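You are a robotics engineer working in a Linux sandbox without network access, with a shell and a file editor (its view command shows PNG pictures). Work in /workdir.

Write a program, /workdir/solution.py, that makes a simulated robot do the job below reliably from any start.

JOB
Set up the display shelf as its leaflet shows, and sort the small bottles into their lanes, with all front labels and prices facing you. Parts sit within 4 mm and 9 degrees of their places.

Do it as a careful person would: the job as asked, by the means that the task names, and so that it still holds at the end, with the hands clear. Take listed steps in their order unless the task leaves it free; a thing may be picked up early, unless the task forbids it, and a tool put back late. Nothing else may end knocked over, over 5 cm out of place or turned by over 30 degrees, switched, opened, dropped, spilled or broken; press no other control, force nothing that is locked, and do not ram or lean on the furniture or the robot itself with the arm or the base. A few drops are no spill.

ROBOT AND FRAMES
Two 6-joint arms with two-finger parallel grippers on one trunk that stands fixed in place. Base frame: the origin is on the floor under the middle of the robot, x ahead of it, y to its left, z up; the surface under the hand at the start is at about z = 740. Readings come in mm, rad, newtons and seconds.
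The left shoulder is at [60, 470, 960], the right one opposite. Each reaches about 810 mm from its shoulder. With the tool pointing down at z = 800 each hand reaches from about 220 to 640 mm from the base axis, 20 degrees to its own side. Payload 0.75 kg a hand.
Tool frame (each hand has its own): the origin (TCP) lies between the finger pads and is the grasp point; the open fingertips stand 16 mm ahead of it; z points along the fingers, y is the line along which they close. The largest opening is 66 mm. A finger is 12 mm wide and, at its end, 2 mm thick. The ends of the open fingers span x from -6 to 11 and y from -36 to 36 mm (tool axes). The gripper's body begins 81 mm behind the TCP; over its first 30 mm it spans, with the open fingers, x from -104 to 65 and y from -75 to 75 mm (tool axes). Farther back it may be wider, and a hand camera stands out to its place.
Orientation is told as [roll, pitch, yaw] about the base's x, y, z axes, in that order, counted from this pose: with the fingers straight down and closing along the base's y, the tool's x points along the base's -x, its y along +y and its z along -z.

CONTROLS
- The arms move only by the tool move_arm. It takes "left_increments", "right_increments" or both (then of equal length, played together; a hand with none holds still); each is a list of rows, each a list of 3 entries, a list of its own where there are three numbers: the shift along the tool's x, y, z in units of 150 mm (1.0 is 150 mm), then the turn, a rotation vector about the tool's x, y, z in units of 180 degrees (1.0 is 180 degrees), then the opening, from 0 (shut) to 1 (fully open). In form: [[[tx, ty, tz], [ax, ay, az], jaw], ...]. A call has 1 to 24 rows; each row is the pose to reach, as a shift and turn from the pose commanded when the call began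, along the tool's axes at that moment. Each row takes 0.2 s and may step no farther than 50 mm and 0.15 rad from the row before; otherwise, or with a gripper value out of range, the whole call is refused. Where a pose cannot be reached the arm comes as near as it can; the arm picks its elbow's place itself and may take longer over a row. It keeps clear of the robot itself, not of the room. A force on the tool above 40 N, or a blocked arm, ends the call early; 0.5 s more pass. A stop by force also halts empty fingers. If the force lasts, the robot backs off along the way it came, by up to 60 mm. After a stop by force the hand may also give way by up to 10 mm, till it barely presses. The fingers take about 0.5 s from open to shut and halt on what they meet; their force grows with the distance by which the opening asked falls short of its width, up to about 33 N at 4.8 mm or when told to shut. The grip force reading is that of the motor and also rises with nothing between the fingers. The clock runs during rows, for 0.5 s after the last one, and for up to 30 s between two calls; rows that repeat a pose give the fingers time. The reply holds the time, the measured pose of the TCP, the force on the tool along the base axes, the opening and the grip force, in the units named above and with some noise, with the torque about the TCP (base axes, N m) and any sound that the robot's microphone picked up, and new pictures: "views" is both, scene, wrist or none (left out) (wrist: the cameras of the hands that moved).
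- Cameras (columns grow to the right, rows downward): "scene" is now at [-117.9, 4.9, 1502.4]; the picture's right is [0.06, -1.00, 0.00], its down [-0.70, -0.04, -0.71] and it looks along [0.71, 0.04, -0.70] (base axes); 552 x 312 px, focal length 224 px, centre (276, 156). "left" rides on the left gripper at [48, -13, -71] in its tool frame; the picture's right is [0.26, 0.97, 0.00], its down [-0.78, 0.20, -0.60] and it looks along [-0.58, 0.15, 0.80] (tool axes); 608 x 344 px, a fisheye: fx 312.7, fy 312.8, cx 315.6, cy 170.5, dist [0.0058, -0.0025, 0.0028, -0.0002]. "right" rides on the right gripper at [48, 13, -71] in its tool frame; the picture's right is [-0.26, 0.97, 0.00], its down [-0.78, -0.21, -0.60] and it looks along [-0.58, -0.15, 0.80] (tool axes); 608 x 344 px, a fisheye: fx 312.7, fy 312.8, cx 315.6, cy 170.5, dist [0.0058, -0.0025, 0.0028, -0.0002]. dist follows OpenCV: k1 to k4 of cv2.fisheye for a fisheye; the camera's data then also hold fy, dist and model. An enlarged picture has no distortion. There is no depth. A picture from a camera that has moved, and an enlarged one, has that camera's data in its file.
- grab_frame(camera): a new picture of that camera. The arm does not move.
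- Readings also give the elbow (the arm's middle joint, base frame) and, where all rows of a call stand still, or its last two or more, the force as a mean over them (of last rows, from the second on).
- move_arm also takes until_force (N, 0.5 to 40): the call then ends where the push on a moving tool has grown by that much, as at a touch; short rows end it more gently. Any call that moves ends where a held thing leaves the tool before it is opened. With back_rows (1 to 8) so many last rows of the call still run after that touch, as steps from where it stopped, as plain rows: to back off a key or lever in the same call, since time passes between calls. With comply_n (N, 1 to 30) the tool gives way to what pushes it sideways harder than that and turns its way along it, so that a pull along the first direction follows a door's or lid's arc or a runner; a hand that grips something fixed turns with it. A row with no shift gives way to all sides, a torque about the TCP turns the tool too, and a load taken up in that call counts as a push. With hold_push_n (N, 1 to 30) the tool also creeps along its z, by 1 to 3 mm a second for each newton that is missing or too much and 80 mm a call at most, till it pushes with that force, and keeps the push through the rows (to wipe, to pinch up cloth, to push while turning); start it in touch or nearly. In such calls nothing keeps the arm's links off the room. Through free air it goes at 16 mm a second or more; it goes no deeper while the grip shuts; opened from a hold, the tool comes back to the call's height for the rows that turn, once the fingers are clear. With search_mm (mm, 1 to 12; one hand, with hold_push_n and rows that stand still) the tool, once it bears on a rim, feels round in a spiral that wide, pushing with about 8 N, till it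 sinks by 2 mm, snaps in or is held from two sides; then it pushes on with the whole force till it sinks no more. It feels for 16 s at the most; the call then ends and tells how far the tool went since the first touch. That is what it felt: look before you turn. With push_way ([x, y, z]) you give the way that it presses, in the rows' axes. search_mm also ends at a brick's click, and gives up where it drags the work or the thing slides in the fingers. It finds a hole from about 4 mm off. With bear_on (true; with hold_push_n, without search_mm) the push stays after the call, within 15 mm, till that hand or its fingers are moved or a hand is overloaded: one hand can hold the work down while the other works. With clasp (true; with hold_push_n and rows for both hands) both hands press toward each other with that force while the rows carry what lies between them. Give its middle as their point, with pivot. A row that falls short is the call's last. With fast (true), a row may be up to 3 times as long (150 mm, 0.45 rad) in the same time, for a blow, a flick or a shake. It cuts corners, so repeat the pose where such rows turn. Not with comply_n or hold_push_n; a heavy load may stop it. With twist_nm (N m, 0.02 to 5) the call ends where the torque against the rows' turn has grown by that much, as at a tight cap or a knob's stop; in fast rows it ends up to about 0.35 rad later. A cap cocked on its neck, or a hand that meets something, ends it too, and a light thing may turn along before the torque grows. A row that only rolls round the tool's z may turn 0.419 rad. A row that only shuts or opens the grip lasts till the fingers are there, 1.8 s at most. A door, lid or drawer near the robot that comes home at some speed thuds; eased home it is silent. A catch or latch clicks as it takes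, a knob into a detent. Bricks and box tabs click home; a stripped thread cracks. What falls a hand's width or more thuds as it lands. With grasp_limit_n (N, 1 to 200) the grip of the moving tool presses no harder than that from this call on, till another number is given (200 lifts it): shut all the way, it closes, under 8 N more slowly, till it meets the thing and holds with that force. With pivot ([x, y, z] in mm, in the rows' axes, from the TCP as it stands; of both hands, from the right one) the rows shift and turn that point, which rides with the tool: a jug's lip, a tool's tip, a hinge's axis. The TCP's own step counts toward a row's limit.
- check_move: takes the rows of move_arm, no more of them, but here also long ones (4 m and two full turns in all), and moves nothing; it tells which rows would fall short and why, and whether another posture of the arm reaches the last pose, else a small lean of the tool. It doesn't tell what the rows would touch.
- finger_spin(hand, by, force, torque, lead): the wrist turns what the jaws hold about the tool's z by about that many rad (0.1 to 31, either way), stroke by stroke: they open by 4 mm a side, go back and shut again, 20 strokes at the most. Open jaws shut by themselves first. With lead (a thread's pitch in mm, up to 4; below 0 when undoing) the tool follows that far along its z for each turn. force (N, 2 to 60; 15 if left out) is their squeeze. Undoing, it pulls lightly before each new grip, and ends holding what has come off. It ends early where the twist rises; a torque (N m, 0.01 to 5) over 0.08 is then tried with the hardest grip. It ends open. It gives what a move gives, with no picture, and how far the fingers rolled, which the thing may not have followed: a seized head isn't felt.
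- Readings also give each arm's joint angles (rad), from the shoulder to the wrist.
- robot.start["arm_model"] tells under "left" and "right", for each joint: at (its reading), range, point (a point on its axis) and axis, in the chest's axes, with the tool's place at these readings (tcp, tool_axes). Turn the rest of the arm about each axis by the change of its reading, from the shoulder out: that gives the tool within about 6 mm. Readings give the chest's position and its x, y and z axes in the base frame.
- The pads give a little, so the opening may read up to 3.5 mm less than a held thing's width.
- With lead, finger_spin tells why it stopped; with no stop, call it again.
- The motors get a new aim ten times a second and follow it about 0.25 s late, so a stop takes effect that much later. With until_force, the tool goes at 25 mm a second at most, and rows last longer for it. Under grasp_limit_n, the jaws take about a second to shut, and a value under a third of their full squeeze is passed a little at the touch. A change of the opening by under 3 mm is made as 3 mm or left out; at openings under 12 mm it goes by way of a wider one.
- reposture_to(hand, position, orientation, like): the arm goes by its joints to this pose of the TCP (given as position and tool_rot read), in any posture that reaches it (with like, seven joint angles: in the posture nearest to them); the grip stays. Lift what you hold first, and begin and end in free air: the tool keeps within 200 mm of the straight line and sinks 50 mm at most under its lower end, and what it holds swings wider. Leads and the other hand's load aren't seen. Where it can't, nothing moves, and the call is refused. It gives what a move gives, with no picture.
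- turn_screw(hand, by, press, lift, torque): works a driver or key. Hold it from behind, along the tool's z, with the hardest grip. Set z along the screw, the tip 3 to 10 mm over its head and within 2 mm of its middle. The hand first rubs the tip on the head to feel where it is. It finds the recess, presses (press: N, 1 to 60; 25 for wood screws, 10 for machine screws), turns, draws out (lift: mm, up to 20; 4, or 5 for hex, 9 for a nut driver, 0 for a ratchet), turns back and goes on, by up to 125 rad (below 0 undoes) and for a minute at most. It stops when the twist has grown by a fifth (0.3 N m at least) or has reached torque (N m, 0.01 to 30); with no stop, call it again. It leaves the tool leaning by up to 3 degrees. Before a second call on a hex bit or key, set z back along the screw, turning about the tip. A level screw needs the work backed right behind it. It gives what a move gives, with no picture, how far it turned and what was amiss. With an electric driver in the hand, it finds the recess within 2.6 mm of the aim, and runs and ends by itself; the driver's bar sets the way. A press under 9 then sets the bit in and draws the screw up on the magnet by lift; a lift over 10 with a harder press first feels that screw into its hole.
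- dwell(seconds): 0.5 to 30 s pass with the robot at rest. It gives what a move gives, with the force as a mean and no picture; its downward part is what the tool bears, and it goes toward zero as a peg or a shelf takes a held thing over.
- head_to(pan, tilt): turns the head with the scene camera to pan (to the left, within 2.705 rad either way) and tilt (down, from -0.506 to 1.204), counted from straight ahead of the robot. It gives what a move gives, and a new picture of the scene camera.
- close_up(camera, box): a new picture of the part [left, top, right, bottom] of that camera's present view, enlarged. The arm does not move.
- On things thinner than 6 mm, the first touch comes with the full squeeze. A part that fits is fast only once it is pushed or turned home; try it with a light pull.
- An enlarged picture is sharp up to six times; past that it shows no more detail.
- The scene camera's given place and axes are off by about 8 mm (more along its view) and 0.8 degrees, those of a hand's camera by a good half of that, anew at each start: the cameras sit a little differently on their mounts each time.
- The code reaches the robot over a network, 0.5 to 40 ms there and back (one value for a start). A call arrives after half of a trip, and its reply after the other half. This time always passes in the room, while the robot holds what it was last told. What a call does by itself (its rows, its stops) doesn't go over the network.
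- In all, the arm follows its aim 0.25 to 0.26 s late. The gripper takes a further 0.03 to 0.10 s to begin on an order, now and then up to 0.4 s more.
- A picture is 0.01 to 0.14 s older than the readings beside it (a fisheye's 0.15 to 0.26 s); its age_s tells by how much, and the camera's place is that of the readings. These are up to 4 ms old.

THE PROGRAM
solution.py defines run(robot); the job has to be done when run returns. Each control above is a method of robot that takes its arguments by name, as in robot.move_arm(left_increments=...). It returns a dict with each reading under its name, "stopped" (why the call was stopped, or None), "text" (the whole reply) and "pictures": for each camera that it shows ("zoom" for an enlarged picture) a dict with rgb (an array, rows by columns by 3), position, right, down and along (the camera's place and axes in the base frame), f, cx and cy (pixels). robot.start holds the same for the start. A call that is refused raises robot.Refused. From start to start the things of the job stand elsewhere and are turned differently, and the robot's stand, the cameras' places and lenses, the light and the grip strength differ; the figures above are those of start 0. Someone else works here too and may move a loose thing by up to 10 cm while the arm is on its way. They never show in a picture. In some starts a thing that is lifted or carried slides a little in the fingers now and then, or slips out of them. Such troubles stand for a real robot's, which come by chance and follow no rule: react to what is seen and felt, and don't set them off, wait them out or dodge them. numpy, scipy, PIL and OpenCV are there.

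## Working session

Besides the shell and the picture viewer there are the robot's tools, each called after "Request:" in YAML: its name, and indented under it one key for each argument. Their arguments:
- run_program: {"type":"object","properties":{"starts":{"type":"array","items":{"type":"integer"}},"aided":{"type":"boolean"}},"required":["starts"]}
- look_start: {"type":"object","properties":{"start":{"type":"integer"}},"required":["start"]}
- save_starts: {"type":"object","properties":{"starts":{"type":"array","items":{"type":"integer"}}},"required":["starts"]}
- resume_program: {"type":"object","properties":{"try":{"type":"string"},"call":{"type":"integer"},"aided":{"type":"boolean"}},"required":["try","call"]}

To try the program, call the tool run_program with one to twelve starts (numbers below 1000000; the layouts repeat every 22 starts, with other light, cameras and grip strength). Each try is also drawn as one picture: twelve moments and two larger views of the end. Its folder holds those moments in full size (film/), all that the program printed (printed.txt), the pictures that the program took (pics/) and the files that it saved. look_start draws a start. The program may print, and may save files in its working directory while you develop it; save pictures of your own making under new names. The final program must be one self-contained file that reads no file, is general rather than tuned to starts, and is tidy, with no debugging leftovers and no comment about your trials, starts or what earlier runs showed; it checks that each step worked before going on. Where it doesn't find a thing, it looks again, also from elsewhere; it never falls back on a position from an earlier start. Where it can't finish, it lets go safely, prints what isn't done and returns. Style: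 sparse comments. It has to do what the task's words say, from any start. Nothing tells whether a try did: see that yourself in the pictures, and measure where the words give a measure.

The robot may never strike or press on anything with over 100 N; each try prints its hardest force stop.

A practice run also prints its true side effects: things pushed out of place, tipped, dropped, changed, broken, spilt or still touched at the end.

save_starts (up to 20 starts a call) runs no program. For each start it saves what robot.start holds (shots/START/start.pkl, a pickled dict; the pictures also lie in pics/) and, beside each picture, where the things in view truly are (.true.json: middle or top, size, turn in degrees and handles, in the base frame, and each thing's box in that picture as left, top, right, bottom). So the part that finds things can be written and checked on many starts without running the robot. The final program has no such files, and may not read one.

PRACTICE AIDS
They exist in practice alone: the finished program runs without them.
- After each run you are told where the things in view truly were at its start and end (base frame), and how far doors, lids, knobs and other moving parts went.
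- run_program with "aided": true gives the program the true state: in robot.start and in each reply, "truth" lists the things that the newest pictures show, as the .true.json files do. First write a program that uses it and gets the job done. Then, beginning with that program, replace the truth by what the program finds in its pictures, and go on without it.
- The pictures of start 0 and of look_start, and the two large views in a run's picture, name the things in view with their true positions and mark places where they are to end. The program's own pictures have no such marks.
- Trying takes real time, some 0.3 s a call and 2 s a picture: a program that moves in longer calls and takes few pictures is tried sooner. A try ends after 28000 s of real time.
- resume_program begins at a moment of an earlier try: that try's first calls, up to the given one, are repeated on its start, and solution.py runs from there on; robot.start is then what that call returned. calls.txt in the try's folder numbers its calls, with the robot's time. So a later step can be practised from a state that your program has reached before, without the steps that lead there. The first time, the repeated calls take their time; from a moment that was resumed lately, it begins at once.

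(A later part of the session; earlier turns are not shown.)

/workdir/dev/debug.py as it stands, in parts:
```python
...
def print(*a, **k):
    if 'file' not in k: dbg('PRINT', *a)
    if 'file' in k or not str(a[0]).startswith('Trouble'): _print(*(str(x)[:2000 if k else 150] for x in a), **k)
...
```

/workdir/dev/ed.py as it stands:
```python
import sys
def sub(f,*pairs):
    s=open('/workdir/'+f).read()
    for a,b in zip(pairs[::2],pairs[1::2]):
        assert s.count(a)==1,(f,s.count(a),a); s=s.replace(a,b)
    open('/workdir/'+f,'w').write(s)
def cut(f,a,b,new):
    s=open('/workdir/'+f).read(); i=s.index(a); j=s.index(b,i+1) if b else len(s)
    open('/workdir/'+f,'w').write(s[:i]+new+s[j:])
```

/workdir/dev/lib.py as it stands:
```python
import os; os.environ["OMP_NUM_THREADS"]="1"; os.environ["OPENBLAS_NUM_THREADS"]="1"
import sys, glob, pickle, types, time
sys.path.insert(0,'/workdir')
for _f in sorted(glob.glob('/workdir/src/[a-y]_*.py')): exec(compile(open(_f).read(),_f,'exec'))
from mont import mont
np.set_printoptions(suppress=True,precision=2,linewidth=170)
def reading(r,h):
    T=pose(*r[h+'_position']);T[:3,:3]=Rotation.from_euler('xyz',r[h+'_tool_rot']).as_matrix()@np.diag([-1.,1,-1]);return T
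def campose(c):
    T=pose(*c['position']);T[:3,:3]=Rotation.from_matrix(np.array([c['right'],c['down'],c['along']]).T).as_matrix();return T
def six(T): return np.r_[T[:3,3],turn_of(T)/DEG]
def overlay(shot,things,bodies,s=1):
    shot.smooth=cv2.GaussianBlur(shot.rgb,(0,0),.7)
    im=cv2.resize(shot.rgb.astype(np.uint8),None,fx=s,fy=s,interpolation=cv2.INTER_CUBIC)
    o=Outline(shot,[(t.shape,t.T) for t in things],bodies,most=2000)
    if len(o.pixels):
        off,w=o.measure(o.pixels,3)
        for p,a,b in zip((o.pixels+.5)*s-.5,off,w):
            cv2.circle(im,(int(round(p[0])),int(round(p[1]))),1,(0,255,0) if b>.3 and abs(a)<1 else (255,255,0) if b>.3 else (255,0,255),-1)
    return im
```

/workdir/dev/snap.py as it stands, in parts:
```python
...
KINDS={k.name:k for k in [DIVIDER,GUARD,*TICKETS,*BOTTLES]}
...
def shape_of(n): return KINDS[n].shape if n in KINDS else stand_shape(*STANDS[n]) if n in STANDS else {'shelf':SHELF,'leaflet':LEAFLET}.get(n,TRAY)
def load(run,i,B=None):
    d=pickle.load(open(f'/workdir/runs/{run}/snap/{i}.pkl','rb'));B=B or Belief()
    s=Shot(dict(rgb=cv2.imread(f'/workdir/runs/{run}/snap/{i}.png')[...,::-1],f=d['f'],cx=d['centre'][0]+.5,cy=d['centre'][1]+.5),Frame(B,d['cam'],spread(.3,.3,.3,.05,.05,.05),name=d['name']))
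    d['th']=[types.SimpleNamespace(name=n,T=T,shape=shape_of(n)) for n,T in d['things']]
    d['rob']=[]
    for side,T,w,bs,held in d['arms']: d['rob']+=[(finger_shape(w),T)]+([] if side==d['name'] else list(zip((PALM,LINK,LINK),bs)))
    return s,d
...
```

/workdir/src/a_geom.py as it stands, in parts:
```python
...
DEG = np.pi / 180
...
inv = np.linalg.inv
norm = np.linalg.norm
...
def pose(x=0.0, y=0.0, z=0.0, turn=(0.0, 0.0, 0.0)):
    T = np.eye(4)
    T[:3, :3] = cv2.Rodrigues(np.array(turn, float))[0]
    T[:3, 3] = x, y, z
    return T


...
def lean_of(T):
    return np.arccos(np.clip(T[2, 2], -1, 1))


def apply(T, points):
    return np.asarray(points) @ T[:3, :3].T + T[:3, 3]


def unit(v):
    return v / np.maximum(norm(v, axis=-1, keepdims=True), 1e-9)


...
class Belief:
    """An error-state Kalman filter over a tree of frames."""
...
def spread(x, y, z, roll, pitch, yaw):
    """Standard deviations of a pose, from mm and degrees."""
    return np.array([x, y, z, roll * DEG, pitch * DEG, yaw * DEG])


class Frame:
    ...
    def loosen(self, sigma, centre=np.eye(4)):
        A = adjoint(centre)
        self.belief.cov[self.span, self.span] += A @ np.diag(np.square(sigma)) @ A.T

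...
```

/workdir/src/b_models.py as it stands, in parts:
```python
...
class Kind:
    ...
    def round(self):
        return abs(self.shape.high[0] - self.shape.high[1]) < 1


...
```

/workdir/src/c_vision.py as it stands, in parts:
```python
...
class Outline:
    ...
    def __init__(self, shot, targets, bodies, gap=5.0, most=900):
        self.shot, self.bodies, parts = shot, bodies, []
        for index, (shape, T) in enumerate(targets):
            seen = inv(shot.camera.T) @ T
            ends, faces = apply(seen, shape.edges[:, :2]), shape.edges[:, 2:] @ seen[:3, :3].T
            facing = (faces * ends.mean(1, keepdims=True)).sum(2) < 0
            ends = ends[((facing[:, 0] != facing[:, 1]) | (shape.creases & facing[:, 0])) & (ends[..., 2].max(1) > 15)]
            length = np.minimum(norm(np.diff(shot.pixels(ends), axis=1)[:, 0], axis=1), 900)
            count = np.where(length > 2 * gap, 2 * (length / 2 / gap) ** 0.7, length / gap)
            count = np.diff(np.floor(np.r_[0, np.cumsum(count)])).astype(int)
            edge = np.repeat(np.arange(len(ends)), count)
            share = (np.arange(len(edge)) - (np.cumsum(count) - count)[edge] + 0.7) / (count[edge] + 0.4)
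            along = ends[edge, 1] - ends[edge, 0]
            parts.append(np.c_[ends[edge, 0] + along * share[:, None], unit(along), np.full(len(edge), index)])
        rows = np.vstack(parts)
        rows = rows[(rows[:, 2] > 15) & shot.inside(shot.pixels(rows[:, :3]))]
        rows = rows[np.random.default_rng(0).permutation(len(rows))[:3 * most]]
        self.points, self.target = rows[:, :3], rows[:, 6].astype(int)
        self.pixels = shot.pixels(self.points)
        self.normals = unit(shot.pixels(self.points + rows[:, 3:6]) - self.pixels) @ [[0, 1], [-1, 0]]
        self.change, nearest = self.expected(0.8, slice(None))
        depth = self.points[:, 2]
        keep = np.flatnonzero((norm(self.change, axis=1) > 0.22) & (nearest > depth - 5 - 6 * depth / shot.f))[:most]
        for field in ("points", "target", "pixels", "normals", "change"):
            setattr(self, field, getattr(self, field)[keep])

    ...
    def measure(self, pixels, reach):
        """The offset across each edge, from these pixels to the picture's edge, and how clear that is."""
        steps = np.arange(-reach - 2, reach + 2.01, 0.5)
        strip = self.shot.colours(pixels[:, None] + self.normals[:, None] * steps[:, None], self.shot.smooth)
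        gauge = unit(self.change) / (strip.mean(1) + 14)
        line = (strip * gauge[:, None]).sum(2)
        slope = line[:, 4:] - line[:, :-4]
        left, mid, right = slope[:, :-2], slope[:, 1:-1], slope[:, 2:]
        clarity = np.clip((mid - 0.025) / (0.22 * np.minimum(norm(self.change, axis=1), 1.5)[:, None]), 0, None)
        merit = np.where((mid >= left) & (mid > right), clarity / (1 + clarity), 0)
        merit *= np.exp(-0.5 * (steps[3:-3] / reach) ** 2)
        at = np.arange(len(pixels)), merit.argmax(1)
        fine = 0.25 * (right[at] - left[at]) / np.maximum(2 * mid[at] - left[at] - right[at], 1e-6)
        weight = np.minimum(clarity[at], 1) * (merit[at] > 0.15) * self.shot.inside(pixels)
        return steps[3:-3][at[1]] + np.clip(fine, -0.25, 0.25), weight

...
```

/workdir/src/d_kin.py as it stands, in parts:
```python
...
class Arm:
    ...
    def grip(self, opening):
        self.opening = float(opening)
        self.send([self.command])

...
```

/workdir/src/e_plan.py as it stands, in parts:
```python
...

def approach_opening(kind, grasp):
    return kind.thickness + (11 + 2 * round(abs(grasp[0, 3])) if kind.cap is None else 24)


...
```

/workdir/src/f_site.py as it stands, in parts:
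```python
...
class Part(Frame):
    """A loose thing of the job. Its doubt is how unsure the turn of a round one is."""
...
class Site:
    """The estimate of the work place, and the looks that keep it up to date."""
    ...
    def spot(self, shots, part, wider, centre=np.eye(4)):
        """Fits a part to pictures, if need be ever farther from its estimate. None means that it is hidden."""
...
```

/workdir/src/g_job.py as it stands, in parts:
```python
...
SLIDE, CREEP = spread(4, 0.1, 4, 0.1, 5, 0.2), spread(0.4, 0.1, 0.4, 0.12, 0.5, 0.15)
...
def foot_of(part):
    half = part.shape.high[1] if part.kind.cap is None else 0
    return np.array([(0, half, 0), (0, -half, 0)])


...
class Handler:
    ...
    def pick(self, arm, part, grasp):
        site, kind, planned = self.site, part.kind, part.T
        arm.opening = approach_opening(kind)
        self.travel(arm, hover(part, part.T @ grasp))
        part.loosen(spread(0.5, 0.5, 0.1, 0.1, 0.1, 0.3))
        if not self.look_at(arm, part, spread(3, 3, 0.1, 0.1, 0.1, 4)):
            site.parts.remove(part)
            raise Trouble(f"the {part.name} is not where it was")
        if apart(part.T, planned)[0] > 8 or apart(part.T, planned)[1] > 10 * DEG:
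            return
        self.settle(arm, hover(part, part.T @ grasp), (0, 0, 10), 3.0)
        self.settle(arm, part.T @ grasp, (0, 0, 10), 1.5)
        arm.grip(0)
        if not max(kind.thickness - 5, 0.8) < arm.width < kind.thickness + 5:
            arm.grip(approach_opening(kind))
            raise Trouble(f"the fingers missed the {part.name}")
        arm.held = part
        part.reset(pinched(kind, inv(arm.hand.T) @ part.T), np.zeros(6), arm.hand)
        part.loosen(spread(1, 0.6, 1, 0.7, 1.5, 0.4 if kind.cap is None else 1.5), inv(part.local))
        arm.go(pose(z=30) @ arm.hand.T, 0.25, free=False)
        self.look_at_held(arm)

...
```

```bash
cd /workdir/dev; python3 - <<'E'
from ed import *
sub('src/e_plan.py','def approach_opening(kind, grasp):','def approach_opening(kind, grasp=np.eye(4)):')
sub('src/g_job.py','arm.opening = approach_opening(kind)','arm.opening = approach_opening(kind, grasp)','''            arm.grip(approach_opening(kind))
''','''            arm.grip(approach_opening(kind, grasp))
''')
sub('src/c_vision.py','''        gauge = unit(self.change) / (strip.mean(1) + 14)
        line = (strip * gauge[:, None]).sum(2)
        slope = line[:, 4:] - line[:, :-4]
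        left, mid, right = slope[:, :-2], slope[:, 1:-1], slope[:, 2:]
        clarity = np.clip((mid - 0.025) / (0.22 * np.minimum(norm(self.change, axis=1), 1.5)[:, None]), 0, None)
''','''        changes = self.change + self.shades
        lines = (strip * (unit(changes) / (strip.mean(1) + 14))[:, :, None]).sum(3)
        slope = (lines[..., 4:] - lines[..., :-4]).max(0)
        left, mid, right = slope[:, :-2], slope[:, 1:-1], slope[:, 2:]
        clarity = np.clip((mid - 0.025) / (0.22 * norm(changes, axis=2).min(0).clip(0.22, 1.5)[:, None]), 0, None)
''',
'''        self.shot, self.bodies, parts = shot, bodies, []
''','''        self.shot, self.bodies, parts = shot, bodies, []
        self.shades = np.unique(np.float32([-1, 1]) * min(shape.shading for shape, _ in targets))[:, None, None]
''')
E
cat > held.py <<'E'
from snap import *
import lib
def pairs(run):
    ids=sorted(int(os.path.basename(f)[:-4]) for f in glob.glob(f'/workdir/runs/{run}/snap/*.pkl')); out=[]
    for i in ids:
        if i+1 not in ids: continue
        d=pickle.load(open(f'/workdir/runs/{run}/snap/{i+1}.pkl','rb')); h=[h for *_,h in d['arms'] if h is not None]
        if d['name']=='scene' or not h: continue
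        def err(n,T):
            c=apply(T,(0,0,shape_of(n).high[2]/2)); ts=[t for t in d['truth'] if n.split()[0] in t['name'] and ('ticket' in t['name'])==('ticket' in n)]
            if not ts: return None,None
            t=min(ts,key=lambda t:norm(c-t['centre'])); return c-t['centre'],t
        offs=[err(n,T)[0] for k,(n,T) in enumerate(d['things']) if n in KINDS and KINDS[n].cap is None and k!=h[0]]
        off=np.median([o for o in offs if o is not None and norm(o)<20],0); n,T=d['things'][h[0]]; e,t=err(n,T)
        if e is None or norm(e-off)>12 or abs(lean_of(T)/DEG-t['tilt'])>2 or t['tilt']>2.5: continue
        out.append((run,i,h[0],pose(*(off-e)*(norm(e-off)>1.6))@T))
    return out
class S(Site):
    def __init__(s): pass
    def bodies(s,camera,but=None): return [(t.shape,t.T) for t in s.th if t is not but]+s.rob[camera]
    def fit(s,shot,things,least=.45): r=Site.fit(s,shot,things,least); s.log.append(r); return r
def trial(run,i,k,T,slide):
    s=S(); s.belief=B=Belief(); a,da=load(run,i,B); b,d=load(run,i+1,B); s.rob={a.camera:da['rob'],b.camera:d['rob']}; s.log=[]
    H=[x[1] for x in d['arms'] if x[0]==d['name']][0]
    p=Part(B,KINDS[d['things'][k][0]],pose(z=slide)@T,np.zeros(6)); s.th=d['th']; s.th[k]=p; s.parts=[t for t in s.th if t.name in KINDS]; C=inv(p.T)@H
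    p.loosen(spread(.7,.4,.7,.4,.8,.3),C); ok=s.spot([a,b],p,SLIDE,C)
    return ok,norm(apply(p.T,foot_of(p))-apply(T,foot_of(p)),axis=1).max(),s.log,p.name
if __name__=='__main__':
    if not os.path.exists('held.pkl'): pickle.dump([x for r in ('014_start0','014_start1','014_start3','014_start5') for x in pairs(r)],open('held.pkl','wb'))
    P=pickle.load(open('held.pkl','rb'))[::int(sys.argv[1])]
    for slide in map(float,sys.argv[2:]):
        R={}
        for x in P:
            r=trial(*x,slide); R.setdefault(r[3],[]).append((x,r))
        for n,v in R.items():
            q=lambda j:np.percentile([r[2][j] for _,r in v if r[2][j] is not None] or [0],(5,50)).round(2)
            print(slide,n,len(v),'scene',q(0),'hand',q(1),'lost',[x[0][-1]+':%d'%x[1] for x,r in v if not r[0]][:6],'bad',[x[0][-1]+':%d=%.0f'%(x[1],r[1]) for x,r in v if r[0] and r[1]>3][:8],sum(r[1]>3 for x,r in v))
E
time python3 held.py 1 0
```

```text
0.0 divider 74 scene [0.85 0.94] hand [0.75 0.94] lost [] bad [] 0
0.0 front guard 12 scene [0.89 0.96] hand [0.83 0.93] lost [] bad ['1:224=10', '1:227=7'] 2
0.0 toilet cleaner ticket 30 scene [0.83 0.91] hand [0.51 0.88] lost ['5:265'] bad [] 0
0.0 bathroom cleaner ticket 17 scene [0.88 0.94] hand [0.73 0.87] lost [] bad ['5:473=11'] 1
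0.0 bleach ticket 8 scene [0.84 0.94] hand [0.82 0.94] lost [] bad [] 0
0.0 floor cleaner ticket 15 scene [0.76 0.87] hand [0.67 0.86] lost [] bad ['3:455=4', '3:459=3'] 2
0.0 toilet cleaner 32 scene [0.64 0.71] hand [0.36 0.56] lost [] bad ['5:592=5', '5:635=3', '5:797=3'] 3
0.0 bathroom cleaner 13 scene [0.65 0.79] hand [0.66 0.74] lost [] bad [] 0
real	0m50.249s
user	0m46.080s
sys	0m3.086s
```

```bash
cd /workdir && wc -l src/*.py dev/*.py && cat build.sh && cat src/a_geom.py src/b_models.py
```

```text
   271 src/a_geom.py
   145 src/b_models.py
    34 src/b_products.py
   260 src/c_vision.py
    48 src/c_wide.py
   201 src/d_kin.py
   193 src/e_plan.py
   257 src/f_site.py
   367 src/g_job.py
    66 dev/b_models_param.py
    32 dev/ba.py
    22 dev/ba_shelf.py
    31 dev/base0.py
    30 dev/bp.py
    59 dev/c_wide_colour.py
    26 dev/cal_finger.py
    21 dev/cal_shelf.py
    39 dev/calib.py
    77 dev/debug.py
     9 dev/ed.py
    54 dev/exp1.py
    28 dev/exp2.py
     5 dev/exp3.py
    39 dev/fake.py
    37 dev/held.py
    20 dev/lib.py
    55 dev/plansim.py
     5 dev/setd.py
    17 dev/snap.py
    14 dev/snap2.py
    37 dev/t1.py
    11 dev/t10.py
    32 dev/t11.py
    27 dev/t12.py
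    10 dev/t13.py
    25 dev/t14.py
    20 dev/t15.py
    16 dev/t16.py
    24 dev/t17.py
     4 dev/t18.py
     6 dev/t19.py
    10 dev/t2.py
     9 dev/t20.py
    18 dev/t3.py
    14 dev/t4.py
    10 dev/t5.py
    10 dev/t6.py
    14 dev/t7.py
    11 dev/t8.py
    13 dev/t9.py
    16 dev/truth.py
  2799 total
#!/bin/bash
# build.sh [extra files...]  -> solution.py
cd /workdir; cat src/[a-y]_*.py "$@" > solution.py; python3 -c "import ast;ast.parse(open('solution.py').read())"; wc -l solution.py
"""Sets up the display shelf: dividers, front guard, price tickets, then the bottles lane by lane.

Solid models of all things are fitted to the edges in enlarged pictures. The fits feed one joint
estimate of the things, the cameras and the arms' errors, on which every move is planned and checked.
Units are mm and rad; poses are 4 x 4 matrices.
"""
import functools
import itertools
import time
from dataclasses import dataclass

import cv2
import numpy as np
from scipy.ndimage import distance_transform_edt
from scipy.optimize import linear_sum_assignment
from scipy.spatial.transform import Rotation

DEG = np.pi / 180
TABLE_Z = 740.0
inv = np.linalg.inv
norm = np.linalg.norm


class Trouble(Exception):
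    """A step did not work."""


# ---------------------------------------------------------------- poses

def pose(x=0.0, y=0.0, z=0.0, turn=(0.0, 0.0, 0.0)):
    T = np.eye(4)
    T[:3, :3] = cv2.Rodrigues(np.array(turn, float))[0]
    T[:3, 3] = x, y, z
    return T


def about(axis, angle):
    return pose(turn=np.eye(3)["xyz".index(axis)] * angle)


def twist(d):
    return pose(*d[:3], turn=d[3:])


def turn_of(T):
    return Rotation.from_matrix(T[..., :3, :3]).as_rotvec()


def yaw_of(T):
    return np.arctan2(T[..., 1, 0] - T[..., 0, 1], T[..., 0, 0] + T[..., 1, 1])


def lean_of(T):
    return np.arccos(np.clip(T[2, 2], -1, 1))


def apply(T, points):
    return np.asarray(points) @ T[:3, :3].T + T[:3, 3]


def unit(v):
    return v / np.maximum(norm(v, axis=-1, keepdims=True), 1e-9)


def adjoint(T):
    A = np.zeros((6, 6))
    A[:3, :3] = A[3:, 3:] = T[:3, :3]
    A[:3, 3:] = np.cross(T[:3, 3], T[:3, :3], axis=0)
    return A


def between(A, B, shares):
    poses = np.tile(A, (len(shares), 1, 1))
    poses[:, :3, :3] = A[:3, :3] @ Rotation.from_rotvec(np.outer(shares, turn_of(inv(A) @ B))).as_matrix()
    poses[:, :3, 3] += np.outer(shares, B[:3, 3] - A[:3, 3])
    return poses


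def apart(A, B):
    """The distance and the angle between poses."""
    cosine = ((A[..., :3, :3] * B[..., :3, :3]).sum((-1, -2)) - 1) / 2
    return norm(A[..., :3, 3] - B[..., :3, 3], axis=-1), np.arccos(np.clip(cosine, -1, 1))


# ---------------------------------------------------------------- joint estimate

class Belief:
    """An error-state Kalman filter over a tree of frames."""

    def __init__(self):
        self.cov = np.zeros((0, 0))
        self.frames = []

    def add(self, frame, sigma):
        first = len(self.cov)
        self.cov = np.pad(self.cov, (0, len(sigma)))
        self.cov[first:, first:] = np.diag(np.square(sigma))
        self.frames.append(frame)
        return slice(first, len(self.cov))

    def save(self):
        return self.cov.copy(), [(frame, frame.local, frame.parent) for frame in self.frames]

    def restore(self, saved):
        self.cov, self.frames = saved[0].copy(), [frame for frame, _, _ in saved[1]]
        for frame, local, parent in saved[1]:
            frame.local, frame.parent = local, parent

    def shift(self, step):
        for frame in self.frames:
            frame.nudge(step[frame.span])

    def basis(self, rows):
        """The state's directions, of unit prior variance, that these rows can tell apart."""
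        cross = self.cov @ rows.T
        values, vectors = np.linalg.eigh(rows @ cross)
        keep = values > 1e-6
        return cross @ vectors[:, keep] / np.sqrt(values[keep])

    def observe(self, rows, misses, sigma):
        cross = self.cov @ rows.T
        gain = cross @ inv(rows @ cross + np.diag(np.square(sigma)))
        self.cov -= gain @ cross.T
        self.cov = (self.cov + self.cov.T) / 2
        self.shift(gain @ misses)


def spread(x, y, z, roll, pitch, yaw):
    """Standard deviations of a pose, from mm and degrees."""
    return np.array([x, y, z, roll * DEG, pitch * DEG, yaw * DEG])


class Frame:
    """An uncertain pose, relative to a parent frame or to the room."""

    def __init__(self, belief, local, sigma, parent=None, shape=None, name=""):
        self.belief, self.local, self.parent, self.shape, self.name = belief, local, parent, shape, name
        self.span = belief.add(self, sigma)

    @property
    def T(self):
        return self.local if self.parent is None else self.parent.T @ self.local

    def jacobian(self):
        J = np.zeros((6, len(self.belief.cov))) if self.parent is None else self.parent.jacobian()
        J[:, self.span] += adjoint(self.T)
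        return J

    def nudge(self, step):
        self.local = self.local @ twist(step)

    def loosen(self, sigma, centre=np.eye(4)):
        A = adjoint(centre)
        self.belief.cov[self.span, self.span] += A @ np.diag(np.square(sigma)) @ A.T

    def reset(self, local, sigma, parent=None):
        self.local, self.parent = local, parent
        self.belief.cov[self.span] = self.belief.cov[:, self.span] = 0
        self.loosen(sigma)

    def spin(self, angle):
        A, cov = adjoint(about("z", -angle)), self.belief.cov
        self.local = self.local @ about("z", angle)
        cov[self.span] = A @ cov[self.span]
        cov[:, self.span] = cov[:, self.span] @ A.T

    def rows_against(self, other):
        """How this frame's pose, relative to another and in its own axes, follows from the state."""
        return adjoint(inv(self.T)) @ (self.jacobian() - (0 if other is None else other.jacobian()))

    def pin(self, other, local, sigma):
        """Takes in that this frame stands at a pose relative to another, as a slot or a floor makes it."""
        miss = inv(self.T) @ (local if other is None else other.T @ local)
        self.belief.observe(self.rows_against(other), np.r_[miss[:3, 3], turn_of(miss)], sigma)


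# ---------------------------------------------------------------- solids

class Shape:
    """Convex solids and their edges, lofted through stacks of polygons: (rings, colour) pairs.

    A loft without a colour is a rough one: it only hides what lies behind it. Labels have crisp edges and
    lettering has none; both are (from, to: degrees round from the front, low, high, colour). Slack is how
    far the real edges may be off, and shading how far the log brightness of its faces may.
    """

    def __init__(self, *lofts, labels=(), lettering=(), slack=0.15, shading=0.0):
        self.lofts, self.solids, self.patches = lofts, [], [*labels, *lettering]
        self.slack, self.shading = slack, shading
        edges, painted, boxes = [], [], []
        for rings, colour in lofts:
            rings = np.array(rings, float)
            ahead, mid = np.roll(rings, -1, 1), rings.mean(1)
            lid = unit(np.cross(rings - mid[:, None], ahead - mid[:, None]).sum(1))
            sense = np.sign(lid[0] @ (mid[-1] - mid[0]))
            lid *= sense
            side = sense * unit(np.cross(ahead[1:] - rings[:-1], rings[1:] - ahead[:-1]))
            for k, normals in enumerate(side):
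                corners = rings[k:k + 2].reshape(-1, 3)
                normals = np.vstack([normals, -lid[k], lid[k + 1]])
                self.solids.append((normals, (corners @ normals.T).max(0), colour))
                boxes.append(list(itertools.product(*zip(corners.min(0), corners.max(0)))))
            ends = np.ones_like(side[:1])
            faces = np.vstack([-lid[0] * ends, side, lid[-1] * ends])
            edges.append(np.vstack([np.stack([rings, ahead, faces[:-1], faces[1:]], 2),
                                    np.stack([rings[:-1], rings[1:], side, np.roll(side, 1, 1)], 2)]).reshape(-1, 4, 3))
            painted += [colour is not None] * len(edges[-1])
        edges = np.vstack(edges)
        self.boxes = np.array(boxes)
        self.low, self.high = self.boxes.min((0, 1)), self.boxes.max((0, 1))
        self.corners = np.array(list(itertools.product(*zip(self.low, self.high))))
        most = max(len(offsets) for _, offsets, _ in self.solids)
        self.planes = np.stack([np.resize(np.c_[normals, offsets], (most, 4)) for normals, offsets, _ in self.solids], 1)
        self.edges = np.vstack([edges[painted]] + [self.border(*label[:4]) for label in labels])
        self.creases = ((self.edges[:, 2] * self.edges[:, 3]).sum(1) < 0.6) | (np.arange(len(self.edges)) >= sum(painted))

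    def skin(self):
        """Points all over the surface."""
        points = []
        for rings, colour in self.lofts:
            rings, gap = np.array(rings, float), 14 if colour is None else 8
            rings = np.vstack([0 * rings[:1] + rings[0].mean(0), rings, 0 * rings[:1] + rings[-1].mean(0)])
            for lower, upper in zip(rings, rings[1:]):
                band = np.linspace(lower, upper, int(norm(upper - lower, axis=1).max() / gap) + 2).transpose(1, 0, 2)
                points += [np.linspace(a, b, int(norm(b - a, axis=1).max() / gap) + 1, endpoint=False).reshape(-1, 3)
                           for a, b in zip(band, np.roll(band, -1, 0))]
        return np.unique(np.vstack(points).round(), axis=0)

    def border(self, first, last, low, high):
        bearings = np.linspace(first, last, (last - first) // 15 + 2) * DEG
        out = np.c_[-np.cos(bearings), -np.sin(bearings), 0 * bearings]
        out, hubs = np.vstack([out, out[::-1]]), np.repeat([(0, 0, low), (0, 0, high)], len(out), 0)
        probes = hubs + np.arange(0.1, 40, 0.2)[:, None, None] * out
        points = hubs + out * 0.2 * (self.distance(probes.reshape(-1, 3)) < 0).reshape(-1, len(out), 1).sum(0)
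        return np.stack([points, np.roll(points, -1, 0), out, out], 1)

    def printed(self, points, ground):
        """The colours at points of the surface."""
        colours, bearing = np.tile(np.float32(ground), (len(points), 1)), np.arctan2(-points[:, 1], -points[:, 0]) / DEG
        for first, last, low, high, ink in self.patches:
            colours[((bearing - first) % 360 < last - first) & (points[:, 2] > low) & (points[:, 2] < high)] = ink
        return colours

    def distance(self, points):
        """How far the points are from the surface, at the least."""
        planes = self.planes.astype(np.float32)
        return (planes[..., :3] @ points.T.astype(np.float32) - planes[..., 3:]).max(0).min(0)


def rect(x0, x1, y0, y1, z):
    return [(x0, y0, z), (x1, y0, z), (x1, y1, z), (x0, y1, z)]


def block(x0, x1, y0, y1, z0, z1, colour=None, bevel=None):
    """A box; bevel gives the top's insets on its four sides and the height of the slope."""
    if bevel is None:
        return [rect(x0, x1, y0, y1, z0), rect(x0, x1, y0, y1, z1)], colour
    a, b, c, d, height = bevel
    return [rect(x0, x1, y0, y1, z0), rect(x0, x1, y0, y1, z1 - height),
            rect(x0 + a, x1 - b, y0 + c, y1 - d, z1)], colour


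def moved(lofts, x, y, z=0.0):
    return [(np.array(rings) + (x, y, z), colour) for rings, colour in lofts]


def paired(axis, *lofts):
    mirror = np.where(np.arange(3) == "xyz".index(axis), -1, 1)
    return list(lofts) + [(np.array(rings) * mirror, colour) for rings, colour in lofts]



# ---------------------------------------------------------------- models of the things
# A thing's own axes: origin under its middle, front toward -x, y to the left, z up.
# The shelf's origin lies on the table under the middle of the guard's slot.

WOOD, CARD, SLATE, WHITE = (150, 116, 86), (146, 112, 80), (84, 92, 106), (228, 224, 222)
GREY, GLASS, RED, BLACK = (150, 150, 152), (196, 200, 206), (196, 44, 42), (4, 4, 4)
TEAL, AMBER, MINT, SOOT = (20, 120, 130), (225, 150, 20), (180, 220, 200), (62, 70, 64)
CREAM, STEEL, PURPLE, GREEN, BROWN = (240, 212, 175), (80, 92, 94), (135, 80, 190), (105, 130, 55), (85, 62, 48)

LANE, DECK, STAND_FLOOR, SLOT_DEPTH = 78.0, 16.6, 8.1, 12.0
LANES = LANE * np.array([1.5, 0.5, -0.5, -1.5])
TICKET_X, DIVIDER_X, BOTTLE_XS = -25.0, 86.8, (134.7, 86.8, 38.9)
FINGER_X = 3.6
DOWN = about("y", np.pi)


def pocket(x, y, width, length, floor, colour):
    """A slot along y with a lead-in; width and length are halves of its inside."""
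    top, wall, bevel = floor + SLOT_DEPTH - 0.1, 3.15, 1.25
    return moved(paired("x", block(width, width + wall, -length - wall, length + wall, floor, top, colour,
                                   (bevel, 0, 0, 0, 3)))
                 + paired("y", block(-width, width, length, length + wall, floor, top, colour, (0, 0, bevel, 0, 3))),
                 x, y)


def shelf_shape():
    lofts = [block(-34.6, 173.3, -167.4, 167.4, 1.1, DECK, SLATE), block(168.1, 171.6, -154.1, 154.1, DECK, 51.1, SLATE)]
    lofts += paired("y", block(9.2, 171.6, 154.1, 157.8, DECK, 51.1, SLATE),
                    block(-2.5, 2.5, 162.0, 166.2, DECK, 42.5, WHITE, (0, 0, 1.85, 0, 3)),
                    *paired("x", block(2.5, 9.1, 154.0, 166.2, DECK, 42.5, WHITE, (1.85, 0, 0, 0, 3))))
    lofts += paired("x", block(2.5, 5.65, -154.0, 154.0, DECK, 24.5, WHITE, (1.4, 0, 0, 0, 2.5)))
    for y in LANES:
        lofts += pocket(TICKET_X, y, 2.45, 32.55, DECK, WHITE)
        right, left = (-154.1 if y < -LANE else y - 36.55), (154.1 if y > LANE else y + 36.55)
        bevel = (0, 0, 1.4 * (y > -LANE), 1.4 * (y < LANE), 2.5)
        lofts += [block(x0, x1, right, left, DECK, 28.5, WHITE, bevel) for x0, x1 in ((6.1, 15.1), (158.8, 168.1))]
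    return Shape(*lofts)


def stand_shape(depth, width, kinds, slots):
    lofts = [block(-depth, depth, -width, width, 0, STAND_FLOOR, GREY)]
    for x, y in slots:
        lofts += pocket(x, y, 3.0, kinds[0].shape.high[1] + 1, STAND_FLOOR, GREY)
    return Shape(*lofts, slack=0.3)


def tray_shape(depth=81.0, width=134.0, height=24.0):
    return Shape(block(-depth, depth, -width, width, 0, 4, CARD),
                 *paired("x", block(depth - 3, depth, -width, width, 0, height, CARD)),
                 *paired("y", block(-depth, depth, width - 3, width, 0, height, CARD)), slack=1.0)


def slab(length, height, low_radius, top_radius, colour):
    outline = []
    for k, radius in enumerate((low_radius, low_radius, top_radius, top_radius)):
        y, z = (length / 2 - radius) * (1, -1, -1, 1)[k], (radius, height - radius)[k > 1]
        for angle in -np.pi / 2 * (k + np.linspace(0, 1, 2 + int(radius ** 0.6))):
            outline.append((y + radius * np.cos(angle), z + radius * np.sin(angle)))
    return [[(x, y, z) for y, z in outline] for x in (-2, 2)], colour


def turned(colour, *sections):
    """A loft through sections: (z, radius) or (z, half depth, half width, y of the middle, squareness)."""
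    angles = np.arange(20) * np.pi / 10
    rings = []
    for z, depth, *rest in sections:
        width, middle, power = rest or (depth, 0, 2)
        x, y = np.cos(angles), np.sin(angles)
        size = (np.abs(x) ** power + np.abs(y) ** power) ** (-1 / power)
        rings.append(np.c_[depth * x * size, middle + width * y * size, np.full(len(x), z)])
    return rings, colour


@functools.lru_cache(maxsize=64)
def finger_shape(opening):
    y = opening / 2
    tip, waist = rect(-1.4, 8.7, y - 0.1, y + 0.9, 15.8), rect(-16.0, 17.05, y + 3.9, y + 20.05, -26.05)
    root = [waist, rect(-27, 32, y + 6, y + 26, -44), rect(-29, 34, y + 7, y + 30, -54), rect(-22, 28, y + 7, y + 30, -76)]
    return Shape(*paired("y", ([tip, waist], BLACK), (root, None)))


PALM = Shape(block(-24, 26, -78, 78, -102, -74), block(-36, 36, -36, 36, -225, -102), block(36, 66, -28, 28, -100, -66),
             ([rect(-116, -58, -24, 24, -102), rect(-116, -30, -24, 24, -124), rect(-80, -30, -24, 24, -148)], None))
LINK = Shape(block(-45, 45, -40, 40, -35, 335))
PLATFORM_EDGE, PLATFORM_Z = 130, 895
SHELF, TRAY = shelf_shape(), tray_shape()
LEAFLET_PAGE = pose(z=6) @ about("y", 28.5 * DEG)
PLAN_LANES, PLAN_ROWS = (-62.5, -88, -113.5, -139), (36, 51.5, 67)
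LEAFLET = Shape((apply(LEAFLET_PAGE, block(0, 2, -210, 210, 0, 297)[0]), WHITE),
                (apply(LEAFLET_PAGE, block(-0.2, 0, -155, -46, 12, 80)[0]), (70, 70, 76)), slack=1.5)


@dataclass(eq=False)
class Kind:
    """A sort of part: how it looks, the hand's poses for taking it, and the holds that these end in."""
    name: str
    shape: Shape
    grasps: np.ndarray
    holds: np.ndarray
    costs: np.ndarray
    thickness: float
    mass: float
    reversible: bool = False
    cap: np.ndarray = None

    @property
    def round(self):
        return abs(self.shape.high[0] - self.shape.high[1]) < 1


def plate(name, outline, mass, offsets, depths, most_lean=12, reversible=False):
    """Plates are pinched from the top edge. A hand that leans out of their plane first tips them in their slot."""
    shape, grasps, holds, costs = Shape(outline, slack=0.25, shading=0.6), [], [], []
    leans = [(lean, pose(z=6) @ about("y", np.clip(lean, -9, 9) * DEG) @ pose(z=-6), lean - np.clip(lean, -9, 9))
             for lean in range(-most_lean, most_lean + 1, 3)]
    for offset, depth, tilt, spin in itertools.product(offsets, depths, range(-70, 71, 10), (-90, 90)):
        spot = pose(0, offset, shape.high[2] - depth)
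        tool = about("x", tilt * DEG) @ about("z", spin * DEG) @ DOWN @ pose(-FINGER_X, 0, -7)
        for lean, tipped, rest in leans:
            grasps.append(tipped @ spot @ about("y", rest * DEG) @ tool)
            holds.append(spot @ tool)
            costs.append((offset / 70) ** 2 + (tilt / 55) ** 2 + (lean / 8) ** 2 + abs(lean) / 8 + (max(depths) - depth) / 6)
    return Kind(name, shape, np.array(grasps), np.array(holds), np.array(costs), 4.0, mass, reversible)


def bottle(name, cap, thickness, lofts, labels, lettering, spins=range(0, 360, 15)):
    """Bottles are held by the cap, whose middle is given, with the tool spun round it and tilted."""
    grasps, costs = [], []
    for spin, tilt in itertools.product(spins, (-35, -20, 0, 15, 28, 38, 46, 54, 62, 70)):
        grasps.append(pose(*cap) @ about("z", spin * DEG) @ about("y", -tilt * DEG) @ DOWN @ pose(-FINGER_X, 0, -7))
        costs.append((tilt / 50) ** 2)
    shape = Shape(*lofts, labels=labels, lettering=lettering, slack=0.4)
    return Kind(name, shape, np.array(grasps), np.array(grasps), np.array(costs), thickness, 0.22, cap=np.array(cap, float))


DIVIDER = plate("divider", slab(160, 55, 2, 14.5, RED), 0.04, (-50, -25, 0, 25, 50), (12, 24), reversible=True)
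GUARD = plate("front guard", slab(322, 40, 0.5, 0.5, GLASS), 0.06, range(-140, 141, 28), (10, 15), 24, reversible=True)
TICKETS = [plate(name + " ticket", slab(64, 46, 0.5, 0.5, colour), 0.015, (-18, 0, 18), (11, 18))
           for name, colour in (("toilet cleaner", (35, 115, 120)), ("bathroom cleaner", (205, 140, 40)),
                                ("bleach", (150, 205, 155)), ("floor cleaner", (225, 212, 188)))]
STANDS = {"divider stand": (44.8, 95.3, [DIVIDER] * 3, [(-34, 0), (0, 0), (34, 0)]),
          "ticket stand": (44.6, 94.9, TICKETS, list(itertools.product((-24, 24), (-48, 48)))),
          "guard stand": (25.0, 174.4, [GUARD], [(0, 0)])}
```

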